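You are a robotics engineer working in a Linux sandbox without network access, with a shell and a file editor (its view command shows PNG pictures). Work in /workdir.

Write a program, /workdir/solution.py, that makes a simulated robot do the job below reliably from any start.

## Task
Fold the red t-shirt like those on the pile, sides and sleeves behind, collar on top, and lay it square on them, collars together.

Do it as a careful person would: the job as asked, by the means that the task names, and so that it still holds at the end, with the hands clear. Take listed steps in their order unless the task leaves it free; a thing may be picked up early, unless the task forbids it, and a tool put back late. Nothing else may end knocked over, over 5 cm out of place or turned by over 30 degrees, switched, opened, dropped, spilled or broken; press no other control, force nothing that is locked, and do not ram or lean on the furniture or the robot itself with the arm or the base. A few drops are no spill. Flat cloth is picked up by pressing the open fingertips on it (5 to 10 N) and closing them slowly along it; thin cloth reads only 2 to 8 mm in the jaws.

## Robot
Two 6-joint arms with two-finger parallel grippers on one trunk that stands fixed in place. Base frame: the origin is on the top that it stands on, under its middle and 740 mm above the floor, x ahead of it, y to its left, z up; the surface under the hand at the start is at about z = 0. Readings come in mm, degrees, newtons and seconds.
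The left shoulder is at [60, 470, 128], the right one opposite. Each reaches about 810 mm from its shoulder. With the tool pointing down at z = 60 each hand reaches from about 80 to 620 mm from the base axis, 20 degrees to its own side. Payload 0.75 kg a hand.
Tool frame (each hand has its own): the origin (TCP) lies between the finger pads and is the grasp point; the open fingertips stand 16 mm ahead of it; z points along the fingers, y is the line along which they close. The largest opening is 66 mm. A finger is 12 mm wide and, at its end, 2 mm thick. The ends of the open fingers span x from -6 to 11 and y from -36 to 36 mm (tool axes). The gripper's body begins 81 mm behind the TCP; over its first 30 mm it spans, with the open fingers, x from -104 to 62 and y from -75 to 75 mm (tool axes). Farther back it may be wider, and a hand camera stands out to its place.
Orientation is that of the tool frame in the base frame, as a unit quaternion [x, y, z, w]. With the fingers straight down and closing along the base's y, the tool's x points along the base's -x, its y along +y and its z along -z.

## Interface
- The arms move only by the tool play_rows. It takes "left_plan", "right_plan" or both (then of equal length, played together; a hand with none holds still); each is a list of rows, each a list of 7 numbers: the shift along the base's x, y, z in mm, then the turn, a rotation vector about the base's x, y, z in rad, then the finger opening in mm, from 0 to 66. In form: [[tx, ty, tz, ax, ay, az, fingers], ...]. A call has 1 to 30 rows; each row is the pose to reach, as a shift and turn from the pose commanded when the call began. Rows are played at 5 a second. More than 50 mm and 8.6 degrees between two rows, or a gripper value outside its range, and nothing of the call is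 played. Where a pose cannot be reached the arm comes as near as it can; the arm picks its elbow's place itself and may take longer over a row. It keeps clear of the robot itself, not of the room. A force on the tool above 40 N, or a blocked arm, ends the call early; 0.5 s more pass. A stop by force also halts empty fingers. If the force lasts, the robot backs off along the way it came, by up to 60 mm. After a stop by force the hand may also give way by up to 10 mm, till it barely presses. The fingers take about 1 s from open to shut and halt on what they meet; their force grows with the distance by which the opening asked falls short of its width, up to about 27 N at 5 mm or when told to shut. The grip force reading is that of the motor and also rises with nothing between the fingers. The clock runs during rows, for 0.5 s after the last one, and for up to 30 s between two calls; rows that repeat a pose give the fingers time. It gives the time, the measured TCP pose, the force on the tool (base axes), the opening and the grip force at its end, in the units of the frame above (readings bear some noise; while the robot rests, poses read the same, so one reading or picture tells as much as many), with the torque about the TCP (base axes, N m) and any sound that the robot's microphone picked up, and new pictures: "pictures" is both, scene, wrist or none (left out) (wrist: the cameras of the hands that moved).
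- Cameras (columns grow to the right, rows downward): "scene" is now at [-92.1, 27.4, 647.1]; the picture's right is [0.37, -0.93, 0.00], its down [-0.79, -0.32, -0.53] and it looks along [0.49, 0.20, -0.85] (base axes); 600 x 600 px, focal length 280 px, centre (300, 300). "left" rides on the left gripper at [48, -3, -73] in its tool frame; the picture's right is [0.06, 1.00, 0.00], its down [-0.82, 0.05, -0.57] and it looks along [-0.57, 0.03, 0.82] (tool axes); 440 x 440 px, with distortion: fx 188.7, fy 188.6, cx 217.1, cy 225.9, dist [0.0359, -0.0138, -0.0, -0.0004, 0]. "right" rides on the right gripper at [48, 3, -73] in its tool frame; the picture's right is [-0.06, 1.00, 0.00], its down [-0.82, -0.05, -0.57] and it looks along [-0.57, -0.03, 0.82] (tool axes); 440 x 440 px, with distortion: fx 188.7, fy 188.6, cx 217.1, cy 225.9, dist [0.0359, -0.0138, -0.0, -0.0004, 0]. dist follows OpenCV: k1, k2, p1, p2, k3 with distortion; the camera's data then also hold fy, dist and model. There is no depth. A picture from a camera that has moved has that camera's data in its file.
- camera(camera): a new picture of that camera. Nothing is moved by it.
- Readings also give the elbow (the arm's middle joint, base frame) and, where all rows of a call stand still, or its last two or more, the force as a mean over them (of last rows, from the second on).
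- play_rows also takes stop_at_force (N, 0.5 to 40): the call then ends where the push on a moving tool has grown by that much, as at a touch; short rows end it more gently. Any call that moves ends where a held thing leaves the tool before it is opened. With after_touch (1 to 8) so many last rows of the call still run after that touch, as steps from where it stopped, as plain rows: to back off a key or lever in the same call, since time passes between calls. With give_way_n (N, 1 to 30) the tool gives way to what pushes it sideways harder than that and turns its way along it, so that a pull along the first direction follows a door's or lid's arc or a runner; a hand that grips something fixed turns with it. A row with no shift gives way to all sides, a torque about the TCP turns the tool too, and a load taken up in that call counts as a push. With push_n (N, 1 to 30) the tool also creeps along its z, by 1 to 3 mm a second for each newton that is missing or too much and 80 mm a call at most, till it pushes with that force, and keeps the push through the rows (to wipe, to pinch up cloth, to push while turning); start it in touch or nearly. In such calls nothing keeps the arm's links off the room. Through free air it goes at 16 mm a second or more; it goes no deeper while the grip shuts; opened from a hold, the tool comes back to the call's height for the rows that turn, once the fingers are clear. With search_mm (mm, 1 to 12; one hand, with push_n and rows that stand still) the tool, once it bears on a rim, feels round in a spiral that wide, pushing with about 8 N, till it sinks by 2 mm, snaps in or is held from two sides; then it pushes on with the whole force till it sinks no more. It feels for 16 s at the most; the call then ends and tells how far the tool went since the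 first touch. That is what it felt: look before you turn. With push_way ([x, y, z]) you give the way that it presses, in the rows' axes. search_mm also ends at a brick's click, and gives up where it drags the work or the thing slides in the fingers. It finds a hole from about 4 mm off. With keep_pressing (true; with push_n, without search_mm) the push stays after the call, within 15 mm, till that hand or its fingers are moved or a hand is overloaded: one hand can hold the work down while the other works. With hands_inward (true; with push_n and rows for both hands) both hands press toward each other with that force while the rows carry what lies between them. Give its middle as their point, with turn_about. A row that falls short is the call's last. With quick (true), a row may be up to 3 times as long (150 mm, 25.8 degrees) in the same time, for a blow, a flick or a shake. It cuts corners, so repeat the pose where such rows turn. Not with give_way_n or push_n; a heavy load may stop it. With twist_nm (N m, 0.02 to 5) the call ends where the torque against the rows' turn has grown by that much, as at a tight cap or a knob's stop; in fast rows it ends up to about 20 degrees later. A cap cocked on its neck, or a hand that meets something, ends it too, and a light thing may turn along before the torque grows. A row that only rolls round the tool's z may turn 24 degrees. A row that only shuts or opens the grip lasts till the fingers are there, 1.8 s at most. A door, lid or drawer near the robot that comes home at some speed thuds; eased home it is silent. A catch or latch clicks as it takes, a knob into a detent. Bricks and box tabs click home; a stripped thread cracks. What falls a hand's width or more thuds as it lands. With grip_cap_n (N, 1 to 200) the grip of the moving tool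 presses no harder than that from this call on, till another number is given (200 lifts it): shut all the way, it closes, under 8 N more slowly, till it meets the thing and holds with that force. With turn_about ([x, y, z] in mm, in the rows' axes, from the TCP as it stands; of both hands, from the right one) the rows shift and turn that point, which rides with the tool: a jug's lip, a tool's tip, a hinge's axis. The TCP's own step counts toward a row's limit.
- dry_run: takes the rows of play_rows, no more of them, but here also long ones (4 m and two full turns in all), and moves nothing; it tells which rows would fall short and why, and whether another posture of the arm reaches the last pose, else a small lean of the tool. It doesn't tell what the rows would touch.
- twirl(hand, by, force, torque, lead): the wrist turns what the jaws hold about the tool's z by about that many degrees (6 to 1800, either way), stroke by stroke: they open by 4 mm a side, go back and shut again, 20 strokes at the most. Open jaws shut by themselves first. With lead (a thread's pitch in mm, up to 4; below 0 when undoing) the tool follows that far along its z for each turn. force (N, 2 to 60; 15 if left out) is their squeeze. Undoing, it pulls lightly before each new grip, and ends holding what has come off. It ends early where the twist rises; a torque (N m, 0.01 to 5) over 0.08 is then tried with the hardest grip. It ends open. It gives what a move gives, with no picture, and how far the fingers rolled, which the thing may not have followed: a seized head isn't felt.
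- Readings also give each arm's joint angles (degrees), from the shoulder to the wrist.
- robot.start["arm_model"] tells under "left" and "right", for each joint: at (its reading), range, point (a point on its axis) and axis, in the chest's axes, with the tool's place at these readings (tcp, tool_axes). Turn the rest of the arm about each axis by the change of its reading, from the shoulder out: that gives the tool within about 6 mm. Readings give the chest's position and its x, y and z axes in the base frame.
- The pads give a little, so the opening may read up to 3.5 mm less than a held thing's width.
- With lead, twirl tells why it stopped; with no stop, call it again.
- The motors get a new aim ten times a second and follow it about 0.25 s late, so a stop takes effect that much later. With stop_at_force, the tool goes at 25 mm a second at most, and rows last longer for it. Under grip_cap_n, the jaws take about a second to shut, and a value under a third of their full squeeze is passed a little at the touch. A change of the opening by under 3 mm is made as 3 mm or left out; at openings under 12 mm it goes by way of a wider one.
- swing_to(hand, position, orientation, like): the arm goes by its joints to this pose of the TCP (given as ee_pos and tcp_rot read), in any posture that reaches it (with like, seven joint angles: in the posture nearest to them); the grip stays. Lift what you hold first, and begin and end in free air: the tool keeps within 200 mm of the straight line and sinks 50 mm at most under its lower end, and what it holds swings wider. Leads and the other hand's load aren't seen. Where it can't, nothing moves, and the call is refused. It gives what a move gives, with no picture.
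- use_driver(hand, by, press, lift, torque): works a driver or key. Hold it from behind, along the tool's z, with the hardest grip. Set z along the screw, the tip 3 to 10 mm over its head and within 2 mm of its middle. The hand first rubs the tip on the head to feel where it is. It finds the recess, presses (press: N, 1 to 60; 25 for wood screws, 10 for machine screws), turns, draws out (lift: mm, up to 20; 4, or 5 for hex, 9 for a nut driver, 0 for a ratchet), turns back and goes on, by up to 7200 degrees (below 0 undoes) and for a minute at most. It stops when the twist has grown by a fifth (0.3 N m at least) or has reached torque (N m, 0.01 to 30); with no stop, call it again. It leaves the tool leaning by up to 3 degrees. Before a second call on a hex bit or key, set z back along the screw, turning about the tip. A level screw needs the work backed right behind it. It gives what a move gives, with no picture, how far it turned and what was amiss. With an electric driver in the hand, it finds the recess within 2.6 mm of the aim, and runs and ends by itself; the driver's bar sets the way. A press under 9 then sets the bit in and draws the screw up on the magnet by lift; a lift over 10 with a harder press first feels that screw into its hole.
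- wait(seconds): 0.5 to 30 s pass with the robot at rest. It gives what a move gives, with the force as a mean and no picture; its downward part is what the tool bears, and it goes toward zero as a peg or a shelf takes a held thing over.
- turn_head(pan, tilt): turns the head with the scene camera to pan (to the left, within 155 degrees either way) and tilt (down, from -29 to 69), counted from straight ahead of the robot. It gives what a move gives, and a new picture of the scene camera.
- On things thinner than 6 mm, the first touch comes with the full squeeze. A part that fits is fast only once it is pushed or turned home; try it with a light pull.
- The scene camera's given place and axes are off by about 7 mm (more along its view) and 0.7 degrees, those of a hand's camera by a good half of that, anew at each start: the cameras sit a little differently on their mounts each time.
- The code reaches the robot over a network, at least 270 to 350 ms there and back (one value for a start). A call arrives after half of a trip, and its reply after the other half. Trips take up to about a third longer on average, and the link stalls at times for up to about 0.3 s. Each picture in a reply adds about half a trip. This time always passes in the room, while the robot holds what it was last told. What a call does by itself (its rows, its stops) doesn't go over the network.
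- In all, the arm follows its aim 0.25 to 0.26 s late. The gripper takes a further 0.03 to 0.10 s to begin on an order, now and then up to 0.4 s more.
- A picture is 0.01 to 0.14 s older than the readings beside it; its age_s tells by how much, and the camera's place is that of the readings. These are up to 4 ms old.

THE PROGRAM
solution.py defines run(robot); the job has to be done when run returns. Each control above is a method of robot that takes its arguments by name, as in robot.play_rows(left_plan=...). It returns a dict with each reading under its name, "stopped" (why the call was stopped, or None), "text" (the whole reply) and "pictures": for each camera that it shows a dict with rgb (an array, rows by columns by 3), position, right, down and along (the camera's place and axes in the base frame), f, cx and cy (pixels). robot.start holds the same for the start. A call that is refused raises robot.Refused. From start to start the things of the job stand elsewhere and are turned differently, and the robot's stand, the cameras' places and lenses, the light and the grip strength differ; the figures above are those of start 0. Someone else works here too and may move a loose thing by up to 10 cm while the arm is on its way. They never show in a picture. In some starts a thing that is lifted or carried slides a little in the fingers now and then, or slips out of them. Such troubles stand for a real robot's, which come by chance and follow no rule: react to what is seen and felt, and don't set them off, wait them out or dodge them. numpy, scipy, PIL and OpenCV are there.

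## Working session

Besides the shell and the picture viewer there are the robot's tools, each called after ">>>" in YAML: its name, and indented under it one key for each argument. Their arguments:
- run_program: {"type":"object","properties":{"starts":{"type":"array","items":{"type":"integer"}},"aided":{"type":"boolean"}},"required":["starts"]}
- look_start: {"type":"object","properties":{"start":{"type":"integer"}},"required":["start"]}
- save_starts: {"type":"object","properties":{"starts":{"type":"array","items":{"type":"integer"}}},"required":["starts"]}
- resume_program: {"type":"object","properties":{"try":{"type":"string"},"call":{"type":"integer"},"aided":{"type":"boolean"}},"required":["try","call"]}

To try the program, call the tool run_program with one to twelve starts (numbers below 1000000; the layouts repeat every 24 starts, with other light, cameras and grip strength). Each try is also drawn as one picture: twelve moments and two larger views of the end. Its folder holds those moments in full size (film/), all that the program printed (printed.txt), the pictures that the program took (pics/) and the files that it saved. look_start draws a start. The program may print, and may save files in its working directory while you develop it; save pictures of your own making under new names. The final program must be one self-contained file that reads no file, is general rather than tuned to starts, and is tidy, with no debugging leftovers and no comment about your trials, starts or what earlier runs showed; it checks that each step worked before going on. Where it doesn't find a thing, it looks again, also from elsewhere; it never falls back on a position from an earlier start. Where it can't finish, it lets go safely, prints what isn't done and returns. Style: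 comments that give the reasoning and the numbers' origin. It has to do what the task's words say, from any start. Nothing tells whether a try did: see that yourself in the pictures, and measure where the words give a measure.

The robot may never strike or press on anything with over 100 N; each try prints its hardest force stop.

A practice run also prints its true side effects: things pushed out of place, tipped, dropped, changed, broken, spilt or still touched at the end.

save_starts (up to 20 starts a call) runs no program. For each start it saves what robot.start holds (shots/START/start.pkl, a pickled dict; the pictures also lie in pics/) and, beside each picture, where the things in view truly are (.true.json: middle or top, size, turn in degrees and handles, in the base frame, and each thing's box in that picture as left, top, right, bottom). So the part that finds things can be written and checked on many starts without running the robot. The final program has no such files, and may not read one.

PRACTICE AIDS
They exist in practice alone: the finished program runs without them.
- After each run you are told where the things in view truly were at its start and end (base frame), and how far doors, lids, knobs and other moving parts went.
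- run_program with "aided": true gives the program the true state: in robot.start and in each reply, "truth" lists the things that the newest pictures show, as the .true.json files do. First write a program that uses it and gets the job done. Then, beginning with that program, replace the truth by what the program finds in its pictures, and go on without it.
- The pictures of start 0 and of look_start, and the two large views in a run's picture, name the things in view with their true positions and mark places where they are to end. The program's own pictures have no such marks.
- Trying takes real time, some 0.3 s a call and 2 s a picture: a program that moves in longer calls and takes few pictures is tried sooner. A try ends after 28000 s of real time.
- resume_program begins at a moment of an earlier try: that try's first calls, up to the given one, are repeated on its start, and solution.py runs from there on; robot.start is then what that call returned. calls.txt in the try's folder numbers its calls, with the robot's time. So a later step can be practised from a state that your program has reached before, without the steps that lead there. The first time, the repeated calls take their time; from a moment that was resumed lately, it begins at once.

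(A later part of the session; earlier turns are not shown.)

View /workdir/out/a.png

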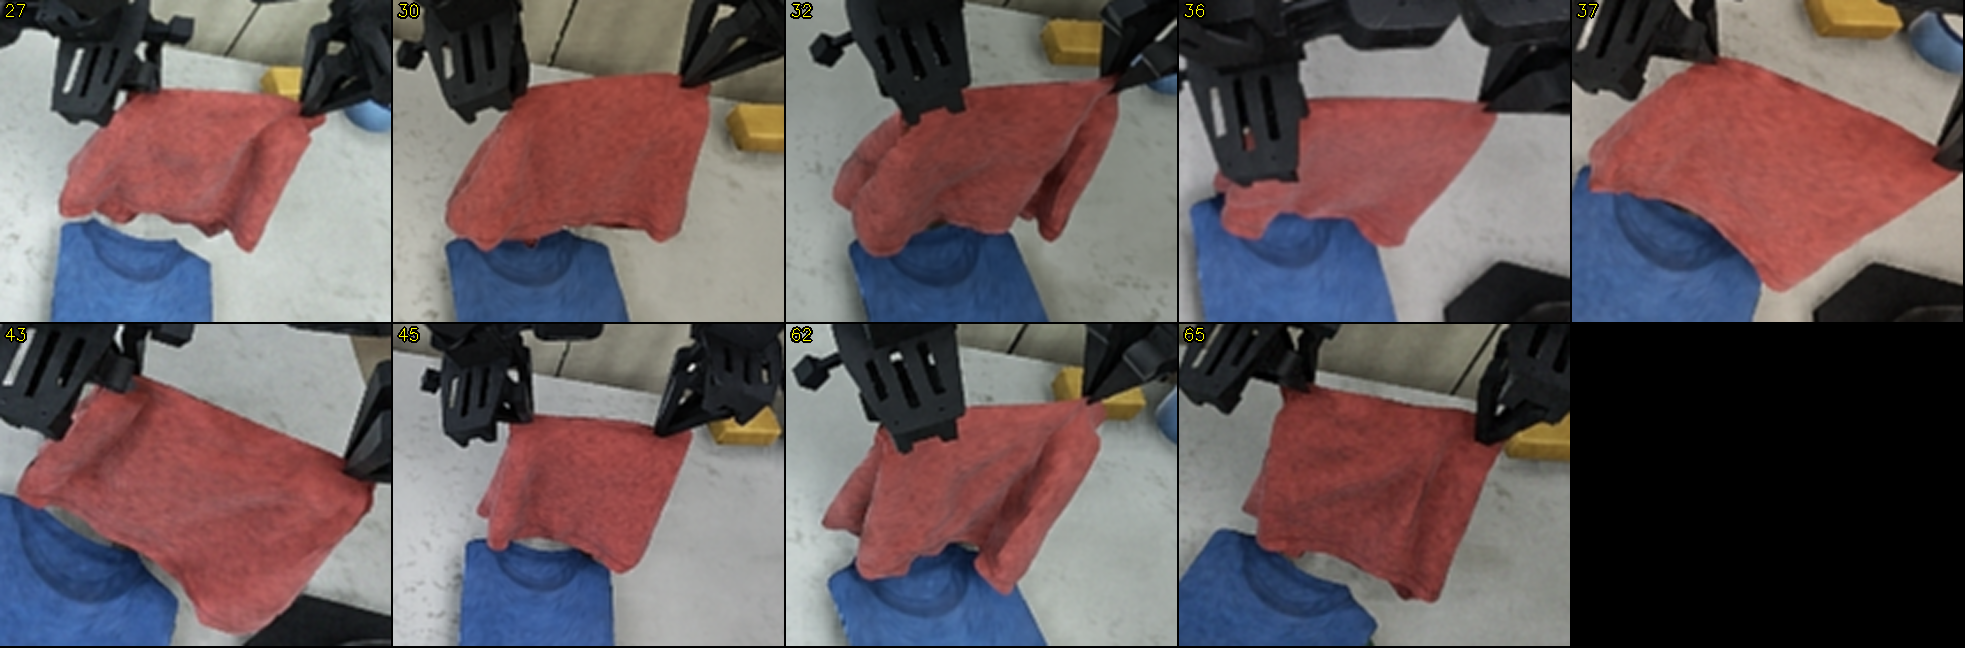

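```bash
cd /workdir; ls; wc -l src/*.py; ls dev runs | head -100
```

```text
__pycache__
dev
out
pics
runs
shots
solution.py
src
start0
tools
   46 src/a_head.py
  255 src/b_motion.py
  174 src/c_vision.py
  135 src/d_shapes.py
  245 src/e_skills.py
  255 src/f_spread.py
  291 src/g_fold.py
   70 src/y_debug.py
   26 src/z_exp.py
   28 src/z_probe.py
   21 src/z_res.py
 1546 total
dev:
base0.py
base1.py
ds_11.pkl
ds_12.pkl
ds_14.pkl
ds_15.pkl
exp1.py
exp2.py
exp3.py
src_008
src_010
src_011
src_012
src_014
src_015
src_016
src_017
vis1.py

runs:
002_start1
005_start0
006_start0
006_start11
006_start17
006_start22
006_start3
006_start6
007_start1
007_start10
007_start11
007_start16
007_start18
007_start19
007_start2
007_start23
007_start4
007_start7
007_start8
007_start9
008_start0
008_start1
008_start10
008_start13
008_start16
008_start17
008_start3
008_start4
008_start6
008_start7
008_start8
008_start9
009_start3
010_start0
010_start1
010_start10
010_start13
010_start16
010_start17
010_start3
010_start4
010_start6
010_start7
010_start8
010_start9
011_start0
011_start1
011_start10
011_start13
011_start16
011_start17
011_start3
011_start4
011_start6
011_start7
011_start8
011_start9
012_start0
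012_start1
012_start10
012_start13
012_start16
012_start17
012_start3
012_start4
012_start6
012_start7
012_start8
012_start9
013_start10
014_start0
014_start1
014_start10
014_start13
014_start14
014_start17
014_start20
014_start23
014_start4
```

```bash
cd /workdir; cat src/a_head.py src/b_motion.py
```

```text
"""Folds the red t-shirt like those on the pile and lays it on them.

Lengths are in mm and angles in degrees, in the base frame unless said otherwise.
"""
import itertools
import math

import cv2
import numpy as np
from scipy import ndimage, optimize
from scipy.spatial.transform import Rotation

LEFT, RIGHT = HANDS = ('left', 'right')
OTHER = {LEFT: RIGHT, RIGHT: LEFT}
SIDE = {LEFT: 1, RIGHT: -1}


class Setback(Exception):
    """A step did not work, but the shirt can be taken up again."""


def unit(v):
    v = np.asarray(v, float)
    return v / (np.linalg.norm(v) + 1e-9)


def way(angle):
    return np.array([math.cos(math.radians(angle)), math.sin(math.radians(angle))])


def azimuth(v):
    return math.degrees(math.atan2(v[1], v[0]))


def wrap(angle, period=360):
    return (angle + period / 2) % period - period / 2


def dist(a, b):
    return float(np.linalg.norm(np.asarray(a, float)[:2] - np.asarray(b, float)[:2]))


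def at(xy, z):
    return np.array([xy[0], xy[1], z], float)


# ---------------------------------------------------------------- arms

SHOULDER = {LEFT: np.array([60., 470, 128]), RIGHT: np.array([60., -470, 128])}
UPPER_ARM, FOREARM, WRIST_TO_TCP = 306, 300, 200   # from robot.start['arm_model']
TCP_TO_TIP = 16
MAX_WRIST_REACH = 586   # leaves the elbow bent by 30 degrees
WRIST_PITCH = 14, 116   # straight, the wrist has to flip; its joint ends at 126
MAX_ROLL = 168          # the joint ends at 175
DOWN = Rotation.from_quat([0, 1, 0, 0])
# The hand's rail, its block, its camera and its wrist, as [x, y, z, radius] in tool axes.
HAND_BALLS = np.array([[0, 46, -84, 36], [0, -46, -84, 36], [-83, 10, -110, 29], [-83, -10, -110, 29],
                       [44, 0, -84, 22], [0, 0, -140, 36], [0, 0, -200, 42]], float)
FOREARM_RADIUS = 50
# The robot's own parts, as dry_run finds them: [radius, height] of an arm's foot and
# shoulder and of the pole's foot; the head's pole leans back.
ARM_FOOT, POLE_FOOT, POLE_RADIUS, POLE_SLOPE = ([100, 95], [65, 180]), [50, 85], 22, -0.18
LEAST_ROOM, HANDS_APART = 14, 22   # a hand may truly lie 10 mm from where it is read
WALL_DOUBT = 12   # how much nearer the wall may be than it looks


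def bearing(hand, p):
    return azimuth(np.asarray(p)[:2] - SHOULDER[hand][:2])


def radius(hand, p):
    return dist(p, SHOULDER[hand])


def norms(vectors):
    return np.linalg.norm(vectors, axis=-1)


def square_grid(half, step):
    marks = np.arange(-half, half + 1, step)
    return np.stack(np.meshgrid(marks, marks), -1).reshape(-1, 2)


def leaning(lean):
    lean = np.radians(lean)
    return Rotation.from_rotvec(np.stack([lean[..., 1], -lean[..., 0], 0 * lean[..., 0]], -1))


class Room:
    """What the arms must keep off: the wall's x and the frame of the pile."""
    wall, pile = 1000, None

    def floor(self, points):
        """How high the table is built up below points, with a hand's breadth round the pile."""
        if self.pile is None:
            return 0
        off = np.abs(self.pile.local(points) - [FOLDED_LENGTH / 2, 0]) - [FOLDED_LENGTH / 2, FOLDED_WIDTH / 2]
        return (PILE_HEIGHT - 6) * (off.max(-1) < 25)   # the pile is soft, so less room will do


class Pose:
    """A hand's pose. tip is the point between the fingertips; yaw is the heading of the
    tool's -x, so the jaws close along yaw + 90; lean is how many degrees the fingers
    swing out of the vertical, toward x and y."""

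    def __init__(self, hand, tip, yaw, lean=(0, 0), gap=0):
        self.hand, self.tip, self.gap = hand, np.array(tip, float), gap
        self.bearing = bearing(hand, tip)
        self.yaw, self.lean = yaw, np.array(lean, float)

    @classmethod
    def read(cls, hand, reply, gap):
        rotation = Rotation.from_quat(reply[hand + '_tcp_rot'])
        fingers = rotation.apply([0, 0, 1])
        lean = math.degrees(math.acos(np.clip(-fingers[2], -1, 1))) * unit(fingers[:2])
        pose = cls(hand, np.array(reply[hand + '_ee_pos']) + TCP_TO_TIP * fingers, 0, lean, gap)
        heading = azimuth((leaning(lean).inv() * rotation).apply([-1, 0, 0]))
        pose.yaw = pose.bearing + wrap(heading - pose.bearing)
        return pose

    def rotation(self, lean=None):
        return leaning(self.lean if lean is None else lean) * (Rotation.from_rotvec([0, 0, math.radians(self.yaw)]) * DOWN)

    def tcp(self):
        return self.tip - self.rotation().apply([0, 0, TCP_TO_TIP])

    def balls(self, lean=None):
        """The middles of HAND_BALLS, for one lean or for many."""
        offsets = HAND_BALLS[:, :3] - [0, 0, TCP_TO_TIP]
        return self.tip + np.einsum('...ij,kj->...ki', self.rotation(lean).as_matrix(), offsets)

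    def margins(self, leans, room):
        """For each lean: what the arm has to spare in reach (mm) and wrist angle (degrees),
        and the least gap between the arm and the room or the robot itself."""
        balls, shoulder = self.balls(leans), SHOULDER[self.hand]
        wrist = balls[:, -1]
        fingers, span = (self.tip - wrist) / (TCP_TO_TIP + WRIST_TO_TCP), wrist - shoulder
        slope = np.arctan2(norms(span[:, :2]), span[:, 2]) + np.arccos(np.minimum(norms(span) / (UPPER_ARM + FOREARM), 1))
        outward = span[:, :2] / norms(span[:, :2])[:, None]
        forearm, inward = (np.c_[np.sin(a)[:, None] * outward, np.cos(a)] for a in (slope, slope + np.pi / 2))
        pitch = np.degrees(np.arccos(np.clip((forearm * fingers).sum(1), -1, 1)))
        bent = np.degrees(np.arcsin(np.clip((inward * fingers).sum(1), -1, 1)))
        seen_from_tool = self.rotation(leans).inv().apply(forearm)
        turned = self.yaw - self.bearing
        roll = turned + wrap(np.degrees(np.arctan2(-seen_from_tool[:, 1], -seen_from_tool[:, 0])) - turned)
        spare = np.min([MAX_WRIST_REACH - norms(span), WRIST_PITCH[1] - pitch, bent - WRIST_PITCH[0],
                        MAX_ROLL + 3 - np.abs(roll)], axis=0)

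        marks = np.arange(45, FOREARM, 45)
        balls = np.concatenate([balls, wrist[:, None] - marks[:, None] * forearm[:, None]], 1)
        x, y, z = np.moveaxis(balls, -1, 0)
        post = lambda away, size: np.maximum(away - size[0], z - size[1])
        before_pole = x - POLE_SLOPE * z   # an arm must not look for a way round behind it
        gaps = [room.wall - WALL_DOUBT - x, z - np.maximum(min(self.tip[2], PILE_HEIGHT), room.floor(balls)),
                np.hypot(np.maximum(before_pole, 0), y) + np.minimum(before_pole, 0) * (np.abs(y) < 45) - POLE_RADIUS,
                post(np.hypot(x, y), POLE_FOOT), *(post(norms(balls[..., :2] - shoulder[:2]), size) for size in ARM_FOOT)]
        return spare, (np.min(gaps, axis=0) - np.r_[HAND_BALLS[:, 3], [FOREARM_RADIUS] * len(marks)]).min(1)

    def leaned_clear(self, room):
        """The same pose, leaning just so much more as it takes to reach and to keep clear."""
        best = self.lean
        for offsets in (np.zeros((1, 2)), square_grid(96, 6), square_grid(5, 1)):
            leans = best + offsets
            spare, clear = self.margins(leans, room)
            cost = norms(leans - self.lean) + 10 * np.maximum(0, -spare) + 3 * np.maximum(0, LEAST_ROOM - clear)
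            if cost.min() == 0:
                return self
            best = leans[np.argmin(cost)]
        return Pose(self.hand, self.tip, self.yaw, best, self.gap)

    def toward(self, goal, part, swing=False):
        """Part of the way to the goal: straight, or swinging round the arm's foot."""
        mix = lambda a, b: a + part * (b - a)
        tip = mix(self.tip, goal.tip)
        if swing:
            out = mix(radius(self.hand, self.tip), radius(self.hand, goal.tip))
            tip[:2] = SHOULDER[self.hand][:2] + out * way(mix(self.bearing, goal.bearing))
        pose = Pose(self.hand, tip, mix(self.yaw, goal.yaw), mix(self.lean, goal.lean), goal.gap)
        pose.yaw = pose.bearing + np.clip(pose.yaw - pose.bearing, -MAX_ROLL, MAX_ROLL)
        return pose

    def moved(self, by=0, lean=0):
        return Pose(self.hand, self.tip + by, self.yaw, self.lean + lean, self.gap)


def kept_clear(row, room):
    """The row with each hand clear of the room, and the wrists splayed just so far as
    it takes to keep the hands off each other."""
    if len(row) == 1:
        return {h: pose.leaned_clear(room) for h, pose in row.items()}
    apart, tried = unit((row[LEFT].tip - row[RIGHT].tip)[:2]), []
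    for splay in range(0, 41, 4):
        tried.append({h: row[h].moved(lean=-SIDE[h] * splay * apart).leaned_clear(room) for h in HANDS})
        if hands_gap(tried[-1]) >= HANDS_APART:
            break
    return max(tried, key=hands_gap)


def hands_gap(row):
    between = norms(row[LEFT].balls()[:, None] - row[RIGHT].balls())
    return (between - HAND_BALLS[:, 3] - HAND_BALLS[:, 3:]).min()


def to(tip=None, yaw=None, lean=None, gap=None, by=None):
    """A hand's goal in one leg of a move; what is left out stays as it is. A new tip
    brings the fingers as upright as the arm allows, unless a lean is given."""
    return dict(tip=tip, yaw=yaw, lean=lean, gap=gap, by=by)


class Leg:
    """A stretch of a move: the hands' goals, at what mean speed, in how many rows at least.
    With swing the hands go round the arms' feet; with taut they keep their distance."""

    def __init__(self, goals=None, speed=500, rows=1, ease=False, swing=False, taut=False):
        self.goals, self.speed, self.rows = goals or {}, speed, rows
        self.ease, self.swing, self.taut = ease, swing, taut

    def between(self, start, end, part):
        row = {h: start[h].toward(end[h], part, self.swing) for h in start}
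        if self.taut:
            span = lambda poses: poses[LEFT].tip - poses[RIGHT].tip
            length = (1 - part) * np.linalg.norm(span(start)) + part * np.linalg.norm(span(end))
            short = length * unit(span(row)) - span(row)
            row = {h: row[h].moved(SIDE[h] * short / 2) for h in row}
        return row


class Arms:
    """Turns legs into rows. The soft joints rest off their command, so each move is
    reckoned from the measured pose and the error does not add up."""

    def __init__(self, robot):
        self.robot, self.reply, self.room = robot, robot.start, Room()
        self.gap = {h: float(np.clip(robot.start[h + '_grip_width'], 0, 66)) for h in HANDS}

    def pose(self, hand):
        return Pose.read(hand, self.reply, self.gap[hand])

    def holds(self, hand):
        """Shut on nothing the jaws read 0.0; on cloth, 1 mm and more."""
        return self.gap[hand] == 0 and 0.3 < self.reply[hand + '_grip_width'] < 25

    def holds_both_plies(self, hand):
        """A pleat of one ply reads about 2 mm, of front and back 3 mm; more in a light grip."""
        return self.reply[hand + '_grip_width'] > (2.65 if self.reply[hand + '_finger_force'] > 12 else 3.25)

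    def goal_pose(self, now, goal):
        pick = lambda key, default: default if goal[key] is None else goal[key]
        tip = pick('tip', now.tip + pick('by', 0))
        pose = Pose(now.hand, tip, pick('yaw', now.yaw), pick('lean', now.lean if goal['tip'] is None else (0, 0)),
                    pick('gap', now.gap))
        return pose.toward(pose, 1).leaned_clear(self.room)

    def leg_rows(self, start, end, leg, quick):
        max_step, max_turn = (140, 22) if quick else (46, 8)   # a little under the rows' limits

        def steps(a, b):
            turn = lambda h: math.degrees((b[h].rotation() * a[h].rotation().inv()).magnitude())
            return math.ceil(max(max(np.linalg.norm(b[h].tcp() - a[h].tcp()) / max_step, turn(h) / max_turn,
                                     abs(b[h].yaw - a[h].yaw) / max_turn, 1) for h in a))
        length = max(np.linalg.norm(end[h].tip - start[h].tip) for h in start)
        parts = np.linspace(0, 1, 1 + max(leg.rows, math.ceil(5 * length / leg.speed), steps(start, end)))[1:]
        rows = [start]
        for part in (1 - np.cos(np.pi * parts)) / 2 if leg.ease else parts:
            last, row = rows[-1], kept_clear(leg.between(start, end, part), self.room)
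            count = steps(last, row)
            rows += [{h: last[h].toward(row[h], k / count) for h in row} for k in range(1, count + 1)]
        return rows[1:]

    def move(self, *legs, pictures=None, **options):
        """Plays the legs; tells whether they were played to the end."""
        quick = not options
        hands = [h for h in HANDS if any(h in leg.goals for leg in legs)]
        now, rows = {h: self.pose(h) for h in hands}, []
        anchor = now
        for leg in legs:
            end = {h: self.goal_pose(now[h], leg.goals.get(h, to())) for h in hands}
            rows += self.leg_rows(now, kept_clear(end, self.room), leg, quick)
            now = rows[-1]
        while rows:
            played, rows = rows[:30], rows[30:]
            call = {h + '_plan': [[float(v) for v in (*(row[h].tcp() - anchor[h].tcp()),
                                                      *(row[h].rotation() * anchor[h].rotation().inv()).as_rotvec(),
                                                      row[h].gap)] for row in played] for h in hands}
            if quick:
                call['quick'] = True
            if pictures and not rows:
                call['pictures'] = pictures
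            try:
                self.reply = self.robot.play_rows(**call, **options)
            except self.robot.Refused:
                log('REFUSED')
                return False
            anchor = played[-1]
            self.gap.update({h: anchor[h].gap for h in hands})
            if self.reply['stopped'] or 'out of reach' in self.reply['text']:
                log('stopped', self.reply['stopped'], [l for l in self.reply['text'].split('\n') if 'reach' in l or 'stop' in l])
                return False
        return True
```

```bash
cd /workdir; cat src/c_vision.py src/d_shapes.py
```

```text
# ---------------------------------------------------------------- pictures

# Pictures are laid flat on a grid over the table: ahead is up, left is left.
CELL = 2.0
GRID_X, GRID_Y = np.meshgrid(np.arange(720, -220, -CELL), np.arange(780, -480, -CELL), indexing='ij')
GRID = np.stack([GRID_X, GRID_Y], -1)


def to_cell(p):
    """[x, y] to [column, row]."""
    return (GRID[0, 0] - np.asarray(p, float)[..., :2])[..., ::-1] / CELL


def from_cell(c):
    return GRID[0, 0] - CELL * np.asarray(c, float)[..., ::-1]


def sample(grid, p):
    cell = to_cell(p)
    return ndimage.map_coordinates(grid, [cell[..., 1], cell[..., 0]], order=1, mode='nearest', output=np.float32)


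def disc(size):
    return cv2.getStructuringElement(cv2.MORPH_ELLIPSE, (int(size) | 1,) * 2)


def morph(mask, operation, mm):
    return cv2.morphologyEx(mask.astype(np.uint8), operation, disc(mm / CELL)) > 0


def depth_inside(mask):
    """Signed distance to the mask's edge, positive inside."""
    measure = lambda m: np.minimum(cv2.distanceTransform(m.astype(np.uint8), cv2.DIST_L2, 5), 999)
    return CELL * np.where(mask, measure(mask) - 0.5, 0.5 - measure(~mask))


def paint(polygon):
    mask = np.zeros(GRID_X.shape, np.uint8)
    cv2.fillPoly(mask, [np.round(16 * to_cell(polygon)).astype(np.int32)], 1, shift=4)
    return mask > 0


def blobs(mask, least_area=0):
    """The mask's connected parts, largest first."""
    _, labels, stats, _ = cv2.connectedComponentsWithStats(mask.astype(np.uint8))
    order = 1 + np.argsort(-stats[1:, cv2.CC_STAT_AREA])
    return [labels == k for k in order if stats[k, cv2.CC_STAT_AREA] * CELL ** 2 >= least_area]


def project(camera, points):
    """Pixels of points, and how far before the lens these lie."""
    ray = points - np.asarray(camera['position'], float)
    depth = ray @ np.asarray(camera['along'], float)
    xy = np.stack([ray @ np.asarray(camera[k], float) for k in ('right', 'down')], -1)
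    xy /= np.maximum(depth, 1e-3)[..., None]
    if camera.get('dist') is not None:
        r2 = np.minimum((xy ** 2).sum(-1), 2.5)
        xy *= (1 + camera['dist'][0] * r2 + camera['dist'][1] * r2 ** 2)[..., None]
    return camera['f'] * xy + [camera['cx'], camera['cy']], depth


class View:
    """A picture as if all in it lay at one height, sorted by colour."""

    def __init__(self, camera, height=3.0, table=None):
        self.camera, self.table = camera, table
        pixel, depth = project(camera, np.dstack([GRID, np.full(GRID_X.shape, height)]))
        rows, columns = camera['rgb'].shape[:2]
        self.seen = (depth > 20) & (pixel > 1).all(-1) & (pixel < [columns - 2, rows - 2]).all(-1)
        pixel = np.clip(pixel, -9, 9999).astype(np.float32)
        rgb = cv2.GaussianBlur(camera['rgb'], (0, 0), 0.6)
        rgb = cv2.remap(rgb, pixel[..., 0], pixel[..., 1], cv2.INTER_LINEAR).astype(np.float32) + 3
        on_table = self.seen & (table.mask if table else (np.abs(GRID_X - 220) < 250) & (np.abs(GRID_Y) < 400))
        # Seen at a low angle the cloth shines pale, so only what lies below the camera counts.
        below = norms(GRID - camera['position'][:2]) < 1.6 * (camera['position'][2] - height)
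        self.rgb = rgb / self.white(rgb[on_table & below], rgb[on_table])
        red, green, blue = np.moveaxis(self.rgb, -1, 0)
        self.bright = self.rgb.max(-1)
        self.vivid = 1 - self.rgb.min(-1) / self.bright
        # The shirt's red is 0.6 short of green and blue; half of that marks its edge.
        warm = self.seen & (blue < 0.69 * red) & (self.bright > 0.12)
        self.red = warm & (green < 0.69 * red)
        self.yellow = warm & ~self.red & (blue < 0.72 * green) & (green < 1.05 * red) & (self.bright > 0.4)
        self.blue = self.seen & (blue > 1.5 * red) & (blue > 1.12 * green) & (self.bright > 0.2)
        self.cloth = self.find_cloth(table.mask) if table else None
        # The black arms may hide cloth; the thin shadow round the cloth does not.
        dark = morph((self.bright < 0.42) & (self.vivid < 0.45) & ~warm, cv2.MORPH_OPEN, 14)
        self.known = self.seen & ~morph(dark, cv2.MORPH_DILATE, 10)

    @staticmethod
    def white(*samples):
        """The bare table's colour, which takes out the light's and the camera's cast."""
        for colours in samples:
            pale = colours[(colours.min(-1) > 0.62 * colours.max(-1)) & (colours.min(-1) > 70)]
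            if len(pale) > 200:
                level = pale.min(-1)
                return np.median(pale[level >= 0.75 * np.percentile(level, 97)], axis=0)
        return np.full(3, 200, np.float32)

    def find_cloth(self, table):
        both = morph((self.red | self.yellow) & table, cv2.MORPH_CLOSE, 6)
        cloth = np.zeros_like(both)
        for blob in blobs(both, 150):
            if (blob & self.red).sum() > 0.3 * blob.sum():   # the print is yellow, but so is the soap
                cloth |= blob
        for hole in blobs(ndimage.binary_fill_holes(cloth) & ~cloth):
            if hole.sum() * CELL ** 2 < 1500:
                cloth |= hole
        return cloth


class Table:
    """The table's near and far edges, which run along y; the wall stands at the far one."""

    def __init__(self, view):
        columns = (GRID_Y[0] > -200) & (GRID_Y[0] < 420)
        xs = GRID_X[:, 0]
        pale = np.where(view.seen & (view.vivid < 0.25), view.bright, 0)[:, columns]
        level = np.percentile(pale, 75, axis=1)
        far = np.median(np.where(view.seen, view.rgb[..., 2], 0)[:, columns], axis=1)
        step = np.roll(far, -3) - np.roll(far, 3)
        self.far = float(xs[np.argmax(np.where((xs > 420) & (xs < 708), step, -1))])
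        bare = xs[(xs < 0) & (level < 0.45)]
        self.near = float(bare.max() if len(bare) else xs.min())
        self.mask = (GRID_X > self.near + 8) & (GRID_X < self.far + 25)


def outline(mask):
    """The edge of the mask's largest part, as points 2 mm apart, anticlockwise."""
    contours = cv2.findContours(mask.astype(np.uint8), cv2.RETR_EXTERNAL, cv2.CHAIN_APPROX_NONE)[0]
    if not contours:
        return np.zeros((0, 2))
    points = from_cell(max(contours, key=cv2.contourArea)[:, 0])
    points = ndimage.gaussian_filter1d(points, 1.0, axis=0, mode='wrap')
    if cv2.contourArea(points.astype(np.float32), oriented=True) < 0:
        points = points[::-1]
    return resample(np.vstack([points, points[:1]]), 2)


def resample(line, step):
    line = np.asarray(line, float)
    run = np.r_[0, np.cumsum(np.linalg.norm(np.diff(line, axis=0), axis=1))]
    marks = np.arange(0, run[-1], step)
    return np.stack([np.interp(marks, run, line[:, k]) for k in (0, 1)], -1)


class Corner:
    def __init__(self, point, inward, bend=90, sides=(0, 0)):
        self.point, self.inward, self.bend, self.sides = point, inward, bend, sides


def corners(view, span=20, least_bend=40):
    """Where the cloth's edge bends outward, with the lengths of straight edge to each side."""
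    edge = outline(view.cloth)
    k = span // 2
    if len(edge) < 6 * k:
        return []
    back, ahead = edge - np.roll(edge, k, 0), np.roll(edge, -k, 0) - edge
    bend = np.degrees(np.arctan2(back[:, 0] * ahead[:, 1] - back[:, 1] * ahead[:, 0], (back * ahead).sum(1)))
    clear = ndimage.minimum_filter1d(sample(view.known, edge) > 0.5, k + 1, mode='wrap')
    peaks = (bend == ndimage.maximum_filter1d(bend, 2 * k + 1, mode='wrap')) & (bend > least_bend) & clear

    def straight(i, sense):
        side = edge[(i + sense * np.arange(2, 100)) % len(edge)]
        for n in range(6, len(side)):
            along = unit(side[n] - side[0])
            if np.abs((side[:n] - side[0]) @ [-along[1], along[0]]).max() > 4 + 0.06 * n:
                break
        return 2 * n

    return [Corner(edge[i], unit(unit(ahead[i]) - unit(back[i])), bend[i], (straight(i, -1), straight(i, 1)))
            for i in np.flatnonzero(peaks)]


# ---------------------------------------------------------------- shapes

# The flat shirt, measured in pictures: [down from the neck's corners, across from the middle].
NECK, SHOULDER_SEAM, SLEEVE_TIP, CUFF_END, ARMPIT, HEM_CORNER = (
    np.array(p, float) for p in ([0, 53], [44, 137], [111, 247], [196, 195], [185, 163], [437, 155]))
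PRINT = np.array([114., 0])   # the yellow sun on the chest
LENGTH = HEM_CORNER[0]
MIRROR = np.array([1, -1])
COLLAR = [[12, 0], [9, 30], NECK, [11, 64]]


def both_sides(half):
    """A symmetric outline, anticlockwise, from its half that starts at the neck's middle."""
    half = np.array(half, float)
    return np.vstack([half[::-1], half[1:] * MIRROR])


SHIRT = both_sides([*COLLAR, SHOULDER_SEAM, SLEEVE_TIP, CUFF_END, ARMPIT, HEM_CORNER, [LENGTH + 3, 0]])
SHIRT_TOP = np.array([(SLEEVE_TIP + 2 * CUFF_END) / 3, SLEEVE_TIP, SHOULDER_SEAM, *COLLAR[::-1], *MIRROR * np.array(COLLAR[1:])])
# The pile's half width is 90 mm, and a fold spreads by 6 mm when the shirt is turned over. The
# side folds close in toward the hem, so that it hides under the top half with its loose flaps.
SHOULDER_CREASE, HEM_CREASE = 84, 71
# The lower body, seen from the middle of the hem.
SHIRT_HEM = both_sides([[0, 0], [3, 155], [130, 159]])
# Collar, open side and hem of a shirt whose other side is folded in.
OPEN_SIDE = np.array([[LENGTH + 2, -45], [LENGTH + 3, 0], HEM_CORNER, ARMPIT, CUFF_END, SLEEVE_TIP, SHOULDER_SEAM,
                      *COLLAR[::-1], [9, -30], [2, -46]], float)
ONE_SIDE_IN = np.vstack([OPEN_SIDE, [[24, -SHOULDER_CREASE], [LENGTH, -HEM_CREASE], OPEN_SIDE[0]]])
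STRIP = both_sides([*COLLAR, [18, SHOULDER_CREASE - 4], [28, SHOULDER_CREASE], [LENGTH - 2, HEM_CREASE], [LENGTH, 0]])
FOLDED_LENGTH, FOLDED_WIDTH = 217, 178
FOLDED = both_sides([*COLLAR, [18, 84], [28, 89], [205, 86], [214, 74], [FOLDED_LENGTH, 0]])


class Frame:
    """Where a shape lies: the middle between the neck's corners, and the way to the hem."""

    def __init__(self, origin, angle):
        self.origin, self.angle = np.array(origin, float), wrap(angle)
        self.axes = np.array([way(angle), way(angle + 90)])

    def place(self, p):
        return self.origin + np.asarray(p, float) @ self.axes

    def local(self, p):
        return (np.asarray(p, float)[..., :2] - self.origin) @ self.axes.T


class Matcher:
    """Fits an outline to the edge of a mask; hidden stretches count as half right."""
    FAR = 12.0

    def __init__(self, mask, known, shape):
        self.depth, self.known, self.mask = depth_inside(mask), known.astype(np.float32), mask
        self.points = resample(shape, 8)
        along = np.gradient(self.points, axis=0)
        self.inward = along[:, ::-1] * [-1, 1] / np.linalg.norm(along, axis=1)[:, None]

    def errors(self, frame):
        points, inner = frame.place(self.points), frame.place(self.points + 10 * self.inward)
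        error = np.maximum(np.abs(sample(self.depth, points)), 6 - sample(self.depth, inner))
        return np.minimum(error, self.FAR), sample(self.known, points) > 0.5

    def cost(self, frame):
        error, seen = self.errors(frame)
        return float(np.where(seen, error, self.FAR / 2).mean())

    def polish(self, frame):
        middle = self.points.mean(0)
        pivot = frame.place(middle)

        def moved(x):
            turned = Frame(pivot + x[:2], frame.angle + x[2] / 2.5)
            return Frame(turned.place(-middle), turned.angle)
        best = optimize.minimize(lambda x: self.cost(moved(x)), np.zeros(3), method='Nelder-Mead',
                                 options=dict(initial_simplex=np.vstack([np.zeros(3), 9 * np.eye(3)]) - 2,
                                              xatol=0.3, fatol=0.01, maxfev=150))
        return moved(best.x)

    def search(self, max_angle=180):
        """Tries the shape's origin at each place of the edge and polishes the likeliest."""
        edge = outline(self.mask)
        if len(edge) < 100:
            return None
        across = np.roll(edge, 30, 0) - np.roll(edge, -30, 0)
        sunk = self.points[np.argmin(np.abs(self.points[:, 1]) + self.points[:, 0]), 0]
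        guesses = [Frame(edge[i] - sunk * way(azimuth(across[i]) - 90), azimuth(across[i]) - 90 + turn)
                   for i in range(0, len(edge), 4) for turn in (-9, 0, 9)]
        guesses = sorted((f for f in guesses if abs(f.angle) <= max_angle), key=self.cost)
        return min(map(self.polish, guesses[:8]), key=self.cost, default=None)


def extent(mask, frame, axis, marks):
    """From where to where the mask reaches along one of the frame's axes, at marks on the other."""
    run = np.arange(-300, 520, 1.0)
    points = np.stack(np.broadcast_arrays(run, np.array(marks, float)[:, None])[::1 - 2 * axis], -1)
    inside = sample(mask, frame.place(points)) > 0.5
    return np.array([run[row][[0, -1]] if row.any() else [np.nan] * 2 for row in inside])


PILE_HEIGHT = 40   # two folded shirts


def find_pile(camera, table, max_error):
    """The frame of the pile's top shirt, or None."""
    view = View(camera, PILE_HEIGHT, table)
    fits = []
    for blob in blobs(morph(view.blue & table.mask, cv2.MORPH_CLOSE, 8), 15000):
        hidden = ~view.known | morph(view.cloth, cv2.MORPH_DILATE, 10)
        matcher = Matcher(blob, ~hidden | morph(blob, cv2.MORPH_ERODE, 10), FOLDED)
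        frame = matcher.search()
        if frame:
            fits.append((matcher.cost(frame), frame))
    error, frame = min(fits, key=lambda fit: fit[0], default=(Matcher.FAR, None))
    return frame if error < max_error else None


def register(scene, close, spot, guess, width=45, reach=44):
    """By how much the cloth round spot lies shifted in a hand's view, or None."""
    signed = lambda view: np.where(view.cloth, 1, np.where(view.known, -1, 0)).astype(np.float32)
    half, slack = int(2.2 * width / CELL), int(reach / CELL)
    cut = lambda grid, p, n: cv2.getRectSubPix(grid, (2 * n + 1,) * 2, tuple(float(v) for v in to_cell(p)))
    bell = np.exp(-(np.arange(-half, half + 1) * CELL / width) ** 2 / 2)
    weight = np.outer(bell, bell).astype(np.float32)
    patch, field = cut(signed(scene), spot, half) * weight, cut(signed(close), spot + guess, half + slack)
    overlap = cv2.matchTemplate(np.abs(field), np.abs(patch), cv2.TM_CCORR)
    agree = cv2.matchTemplate(field, patch, cv2.TM_CCORR) / np.maximum(overlap, 0.15 * weight.sum())
    steps = np.arange(-slack, slack + 1) * CELL
    # Along a straight edge nothing tells; there the guess holds.
    score = agree - 0.05 * (steps[:, None] ** 2 + steps[None] ** 2) / 30 ** 2
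    row, column = np.unravel_index(np.argmax(score), score.shape)
    if agree[row, column] < 0.7:
        return None
    return guess - np.array([steps[row], steps[column]])
```

```bash
cd /workdir; cat src/e_skills.py
```

```text
# ---------------------------------------------------------------- seeing and taking hold

HEAD = dict(pan=15, tilt=55)   # shows the table from the left arm's foot to the pile
OTHER_HEAD_POSES = (15, 55), (-20, 62), (50, 58), (10, 69)
PARKED = {LEFT: (250, 590, 210), RIGHT: (230, -430, 210)}   # out of the head camera's way
TRAVEL_HEIGHT = 125   # over the heap, the pile and the bowl
HOVER = 40            # near enough to aim, far enough to see round the fingers
PRESS = 6             # N
USUAL_BEARING = {LEFT: -45, RIGHT: 65}   # from the arms' feet to the middle of the table


class Grip:
    """A place to pinch. The jaws close along `closing`, give or take `slack` degrees.
    `line` is the way in the cloth that will run from the right hand to the left, along
    `heading`. The cloth lies `thick` on a `floor`. `width` is how much of its edge is used
    to find the place again. A new try goes farther `inward`. Of the two yaws that close
    the same way, one `facing` the given heading is preferred."""

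    def __init__(self, spot, closing, line, inward, slack=20, gap=40, floor=0, thick=6, width=45, heading=90,
                 both_plies=False, facing=None):
        self.spot, self.closing, self.slack, self.gap = np.array(spot, float), closing, slack, gap
        self.inward, self.floor, self.thick, self.width, self.both_plies = way(inward), floor, thick, width, both_plies
        self.facing = np.zeros(2) if facing is None else way(facing)
        self.turn = wrap(heading - line)
        self.line = heading - self.turn

    @classmethod
    def on(cls, corner, hand, floor=0):
        inward = azimuth(corner.inward)
        inset = 45 if floor else 18   # on the pile, no fingertip may go down beside the shirt
        return cls(corner.point + inset * corner.inward, inward, inward + 90 + 90 * SIDE[hand], inward,
                   slack=48, gap=48, floor=floor, thick=16 if floor else 6, width=35)


class Worker:
    """Looks, pinches and lets go. Places are as the head camera sees them."""

    def __init__(self, robot):
        self.robot, self.arms = robot, Arms(robot)
        self.table = None
        self.sightings = []
        self.twist = {}   # each hand's yaw less the heading of the line between the holds

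    @property
    def pile(self):
        return self.arms.room.pile

    def picture(self, name='scene'):
        pictures = self.arms.reply.get('pictures') or {}
        return pictures.get(name) or self.robot.camera(camera=name)['pictures'][name]

    def look(self, height=3.0):
        return View(self.picture(), height, self.table)

    def look_for(self, what, find):
        """What `find` makes of a picture; the head turns elsewhere till it makes something."""
        found = find(self.picture())
        if not found:
            for pan, tilt in OTHER_HEAD_POSES:
                found = found or find(self.robot.turn_head(pan=pan, tilt=tilt)['pictures']['scene'])
            self.arms.reply = self.robot.turn_head(**HEAD)
        if not found:
            raise Setback(what + ' is nowhere to be seen')
        return found

    def survey(self):
        self.arms.reply = self.robot.turn_head(**HEAD)
        self.table = Table(View(self.picture()))
        self.arms.room.wall = self.table.far
        self.stand_back()
        self.arms.room.pile = self.look_for('the pile', lambda camera: find_pile(camera, self.table, 5))
        log('table', self.table.near, self.table.far, 'pile', self.pile.origin.round(), round(self.pile.angle))

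    def from_pile(self, spot):
        return -cv2.pointPolygonTest(self.pile.place(FOLDED).astype(np.float32), tuple(map(float, spot[:2])), True)

    def shift(self, hand, spot):
        """Arm and head camera disagree by up to 25 mm. This is what the hands' cameras have
        shown of that so far, carried over to spot: a share common to both arms, a share of
        each arm, and one that changes over the table."""
        def alike(hand_a, a, hand_b, b):
            return 80 + (hand_a == hand_b) * (50 + 70 * math.exp(-(dist(a, b) / 260) ** 2 / 2))
        if not self.sightings:
            return np.zeros(2)
        among = [[alike(*a[:2], *b[:2]) for b in self.sightings] for a in self.sightings]
        weights = np.linalg.solve(among + 12 * np.eye(len(among)), [alike(hand, spot, *s[:2]) for s in self.sightings])
        return weights @ [s[2] for s in self.sightings]

    def aim(self, hand, spot, z):
        return at(np.asarray(spot)[:2] + self.shift(hand, spot), z)

    def place_of(self, hand):
        tip = self.arms.pose(hand).tip
        return at(tip[:2] - self.shift(hand, tip), tip[2])

    def span(self):
        return float(np.linalg.norm(self.place_of(LEFT) - self.place_of(RIGHT)))

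    def pinch_poses(self, hand, grip):
        """The poses for a grip, each with its drawback, best first. Both fingertips must
        meet the cloth together, so the hand leans about the line of closing and barely along it."""
        if grip.floor == 0 and self.from_pile(grip.spot) < 35:
            return []
        tip = self.aim(hand, grip.spot, grip.floor)
        heading = bearing(hand, tip)
        swings = np.array([[about, along] for about in range(-56, 57, 7) for along in (-12, -6, 0, 6, 12)])
        found = []
        for turn in np.linspace(-grip.slack, grip.slack, 3 + 2 * int(grip.slack / 12)):
            for side in (90, -90):
                yaw = heading + wrap(grip.closing + turn + side - heading)
                rolls = abs(yaw - heading), abs(yaw + grip.turn - USUAL_BEARING[hand])
                if max(rolls) > MAX_ROLL:
                    continue
                leans = swings @ [way(yaw), way(yaw + 90)]
                margins = Pose(hand, tip, yaw).margins(leans, self.arms.room)
                for (about, along), lean, spare, clear in zip(swings, leans, *margins):
                    if spare > 0 and clear > LEAST_ROOM:
                        drawback = (0.6 * abs(turn) + 0.7 * abs(about) + 0.01 * about ** 2 + 0.5 * along ** 2 + 2 * max(0, 30 - clear)
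                                    + 0.05 * rolls[0] + 0.15 * rolls[1] + 0.5 * max(0, rolls[1] - 115)
                                    - 10 * grip.facing @ way(yaw))
                        found.append((drawback, Pose(hand, tip, yaw, lean, grip.gap)))
        return sorted(found, key=lambda pair: pair[0])

    def choose_poses(self, grips):
        """The best poses for the grips in which the hands keep clear of each other."""
        options = [self.pinch_poses(h, grips[h])[:260] if h in grips else [(0, self.arms.pose(h))] for h in HANDS]
        if not all(options):
            return None
        left, right = (np.array([pose.balls() for _, pose in found]) for found in options)
        gaps = norms(left[:, None, :, None] - right[None, :, None]) - HAND_BALLS[:, 3] - HAND_BALLS[:, 3:]
        drawbacks = np.add.outer(*([drawback for drawback, _ in found] for found in options))
        drawbacks[gaps.min((2, 3)) < HANDS_APART] = np.inf
        best = np.unravel_index(np.argmin(drawbacks), drawbacks.shape)
        return {h: found[k][1] for h, found, k in zip(HANDS, options, best) if h in grips} if drawbacks[best] < np.inf else None

    def travel(self, poses, pictures=None):
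        """Up, round the arms' feet and down to the poses."""
        high = max([TRAVEL_HEIGHT] + [p.tip[2] for p in poses.values()])
        up = {h: to(by=[0, 0, max(0, TRAVEL_HEIGHT - self.arms.pose(h).tip[2])]) for h in poses}
        goal = lambda p, z: to(at(p.tip, z), p.yaw, p.lean, p.gap)
        return self.arms.move(Leg(up), Leg({h: goal(p, high) for h, p in poses.items()}, 600, swing=True),
                              Leg({h: goal(p, p.tip[2]) for h, p in poses.items()}, 400), pictures=pictures)

    def approach(self, poses, pictures=None):
        if not self.travel(poses, pictures):
            raise Setback('the way to the cloth was not free')

    def park(self, *hands, pictures=None):
        for _ in range(2):
            if self.travel({h: Pose(h, PARKED[h], bearing(h, PARKED[h]), gap=48) for h in hands}, pictures):
                break

    def stand_back(self):
        """Parks the empty hands, and sees whether the pile is still where it was."""
        self.park(*HANDS, pictures='scene')
        self.arms.room.pile = self.pile_now(2.5)

    def pile_now(self, max_error):
        """With its collar hidden the pile fits either way round, so a large turn is not believed."""
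        pile = find_pile(self.picture(), self.table, max_error)
        return pile if pile and not (self.pile and abs(wrap(pile.angle - self.pile.angle)) > 60) else self.pile

    def pinch(self, view, grips, tries=3):
        """Pinches the cloth of the view with each hand that has a grip, one after the other."""
        poses = self.choose_poses(grips)
        if not poses:
            log('no poses', {h: (g.spot.round().tolist(), round(g.closing), round(g.turn), round(self.from_pile(g.spot)), sorted({round(p.yaw) for _, p in self.pinch_poses(h, g)})) for h, g in grips.items()})
            raise Setback('the hands cannot reach the cloth')
        hover = {h: p.moved([0, 0, HOVER + grips[h].thick - 6]) for h, p in poses.items()}
        self.approach(hover, 'wrist')
        for hand, grip in grips.items():
            for again in range(tries):
                if again:
                    self.let_go(hand)
                    self.approach({hand: hover[hand]}, 'wrist')
                    grip.spot += 7 * grip.inward
                self.press_and_shut(view, grip, poses[hand], PRESS + 1.5 * again)
                if self.arms.holds(hand) and (not grip.both_plies or self.arms.holds_both_plies(hand)):
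                    break
            if not self.arms.holds(hand):
                raise Setback('the fingers shut on nothing')
            self.twist[hand] = poses[hand].yaw - grip.line

    def press_and_shut(self, view, grip, pose, force):
        hand = pose.hand
        close = View(self.picture(hand), grip.floor + grip.thick / 2, self.table)
        shift = register(view, close, grip.spot, self.shift(hand, grip.spot), grip.width)
        log('pinch', hand, grip.spot.round(), 'closing', round(grip.closing), 'yaw', round(pose.yaw), pose.lean.round(), 'guess', self.shift(hand, grip.spot).round(), 'shift', None if shift is None else shift.round())
        snap_pinch(view, close, grip, pose, shift)
        if shift is None:
            raise Setback('the cloth is not where it was seen')
        self.sightings.append((hand, grip.spot.copy(), shift))
        above = lambda z: Leg({hand: to(at(grip.spot + shift, grip.floor + grip.thick / 2 + z), pose.yaw, pose.lean, grip.gap)})
        # The last millimetres are left to the creep of push_n, so that the tips land softly.
        self.arms.move(above(26), above(17), above(11), Leg(rows=6), Leg({hand: to(gap=0)}), Leg(),
                       push_n=force, push_way=[0, 0, -1])
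        state(self, 'pinched', hand)

    def let_go(self, *hands):
        """A leaning hand opens without its lower finger sinking, and draws back along
        the fingers, so that it does not scoop the cloth up again."""
        gap = 36
        turns = {h: self.arms.pose(h).rotation() for h in hands}
        self.arms.move(Leg({h: to(by=[0, 0, gap / 2 * abs(turn.apply([0, 1, 0])[2])], gap=gap) for h, turn in turns.items()}),
                       Leg({h: to(by=turn.apply([0, 0, -55])) for h, turn in turns.items()}, 160))

    def put_down(self):
        """After a setback: lowers what still hangs to the free middle of the table, and lets go."""
        carriers = [h for h in HANDS if self.arms.holds(h) and self.place_of(h)[2] > 110]
        self.let_go(*(h for h in HANDS if h not in carriers[:1]))
        for hand in carriers[:1]:
            self.park(OTHER[hand])
            self.arms.move(Leg({hand: to([300, 110, 470])}, 250), Leg({hand: to([330, 220, 70])}, 250))
            self.let_go(hand)
        self.stand_back()

    def check_hold(self, *hands):
        if not all(self.arms.holds(h) for h in hands):
            raise Setback('the cloth slipped out')

    def carry(self, *legs, pictures=None):
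        """A move with the cloth in both hands."""
        if not self.arms.move(*legs, pictures=pictures):
            raise Setback('the hands were held up')
        self.check_hold(LEFT, RIGHT)

    def both(self, middle, heading, span, z, tilt=0):
        """Goals for the hands as the ends of a line that runs from the right one to the left.
        The fingers tilt toward the line's right (ahead, if it runs along y), as far as the hands
        then keep off each other."""
        for share in (1, 0.6, 0.2):
            goals = {h: to(self.aim(h, np.asarray(middle)[:2] + SIDE[h] * span / 2 * way(heading), height),
                           heading + self.twist[h], share * tilt * way(heading - 90))
                     for h, height in zip(HANDS, np.broadcast_to(z, 2))}
            row = {h: self.arms.goal_pose(self.arms.pose(h), goals[h]) for h in HANDS}
            if hands_gap(kept_clear(row, self.arms.room)) >= HANDS_APART:
                break
        return goals

    def line(self):
        """The middle and the heading of the line between the hands."""
        left, right = (self.place_of(h)[:2] for h in HANDS)
        return (left + right) / 2, 90 + wrap(azimuth(left - right) - 90)
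```

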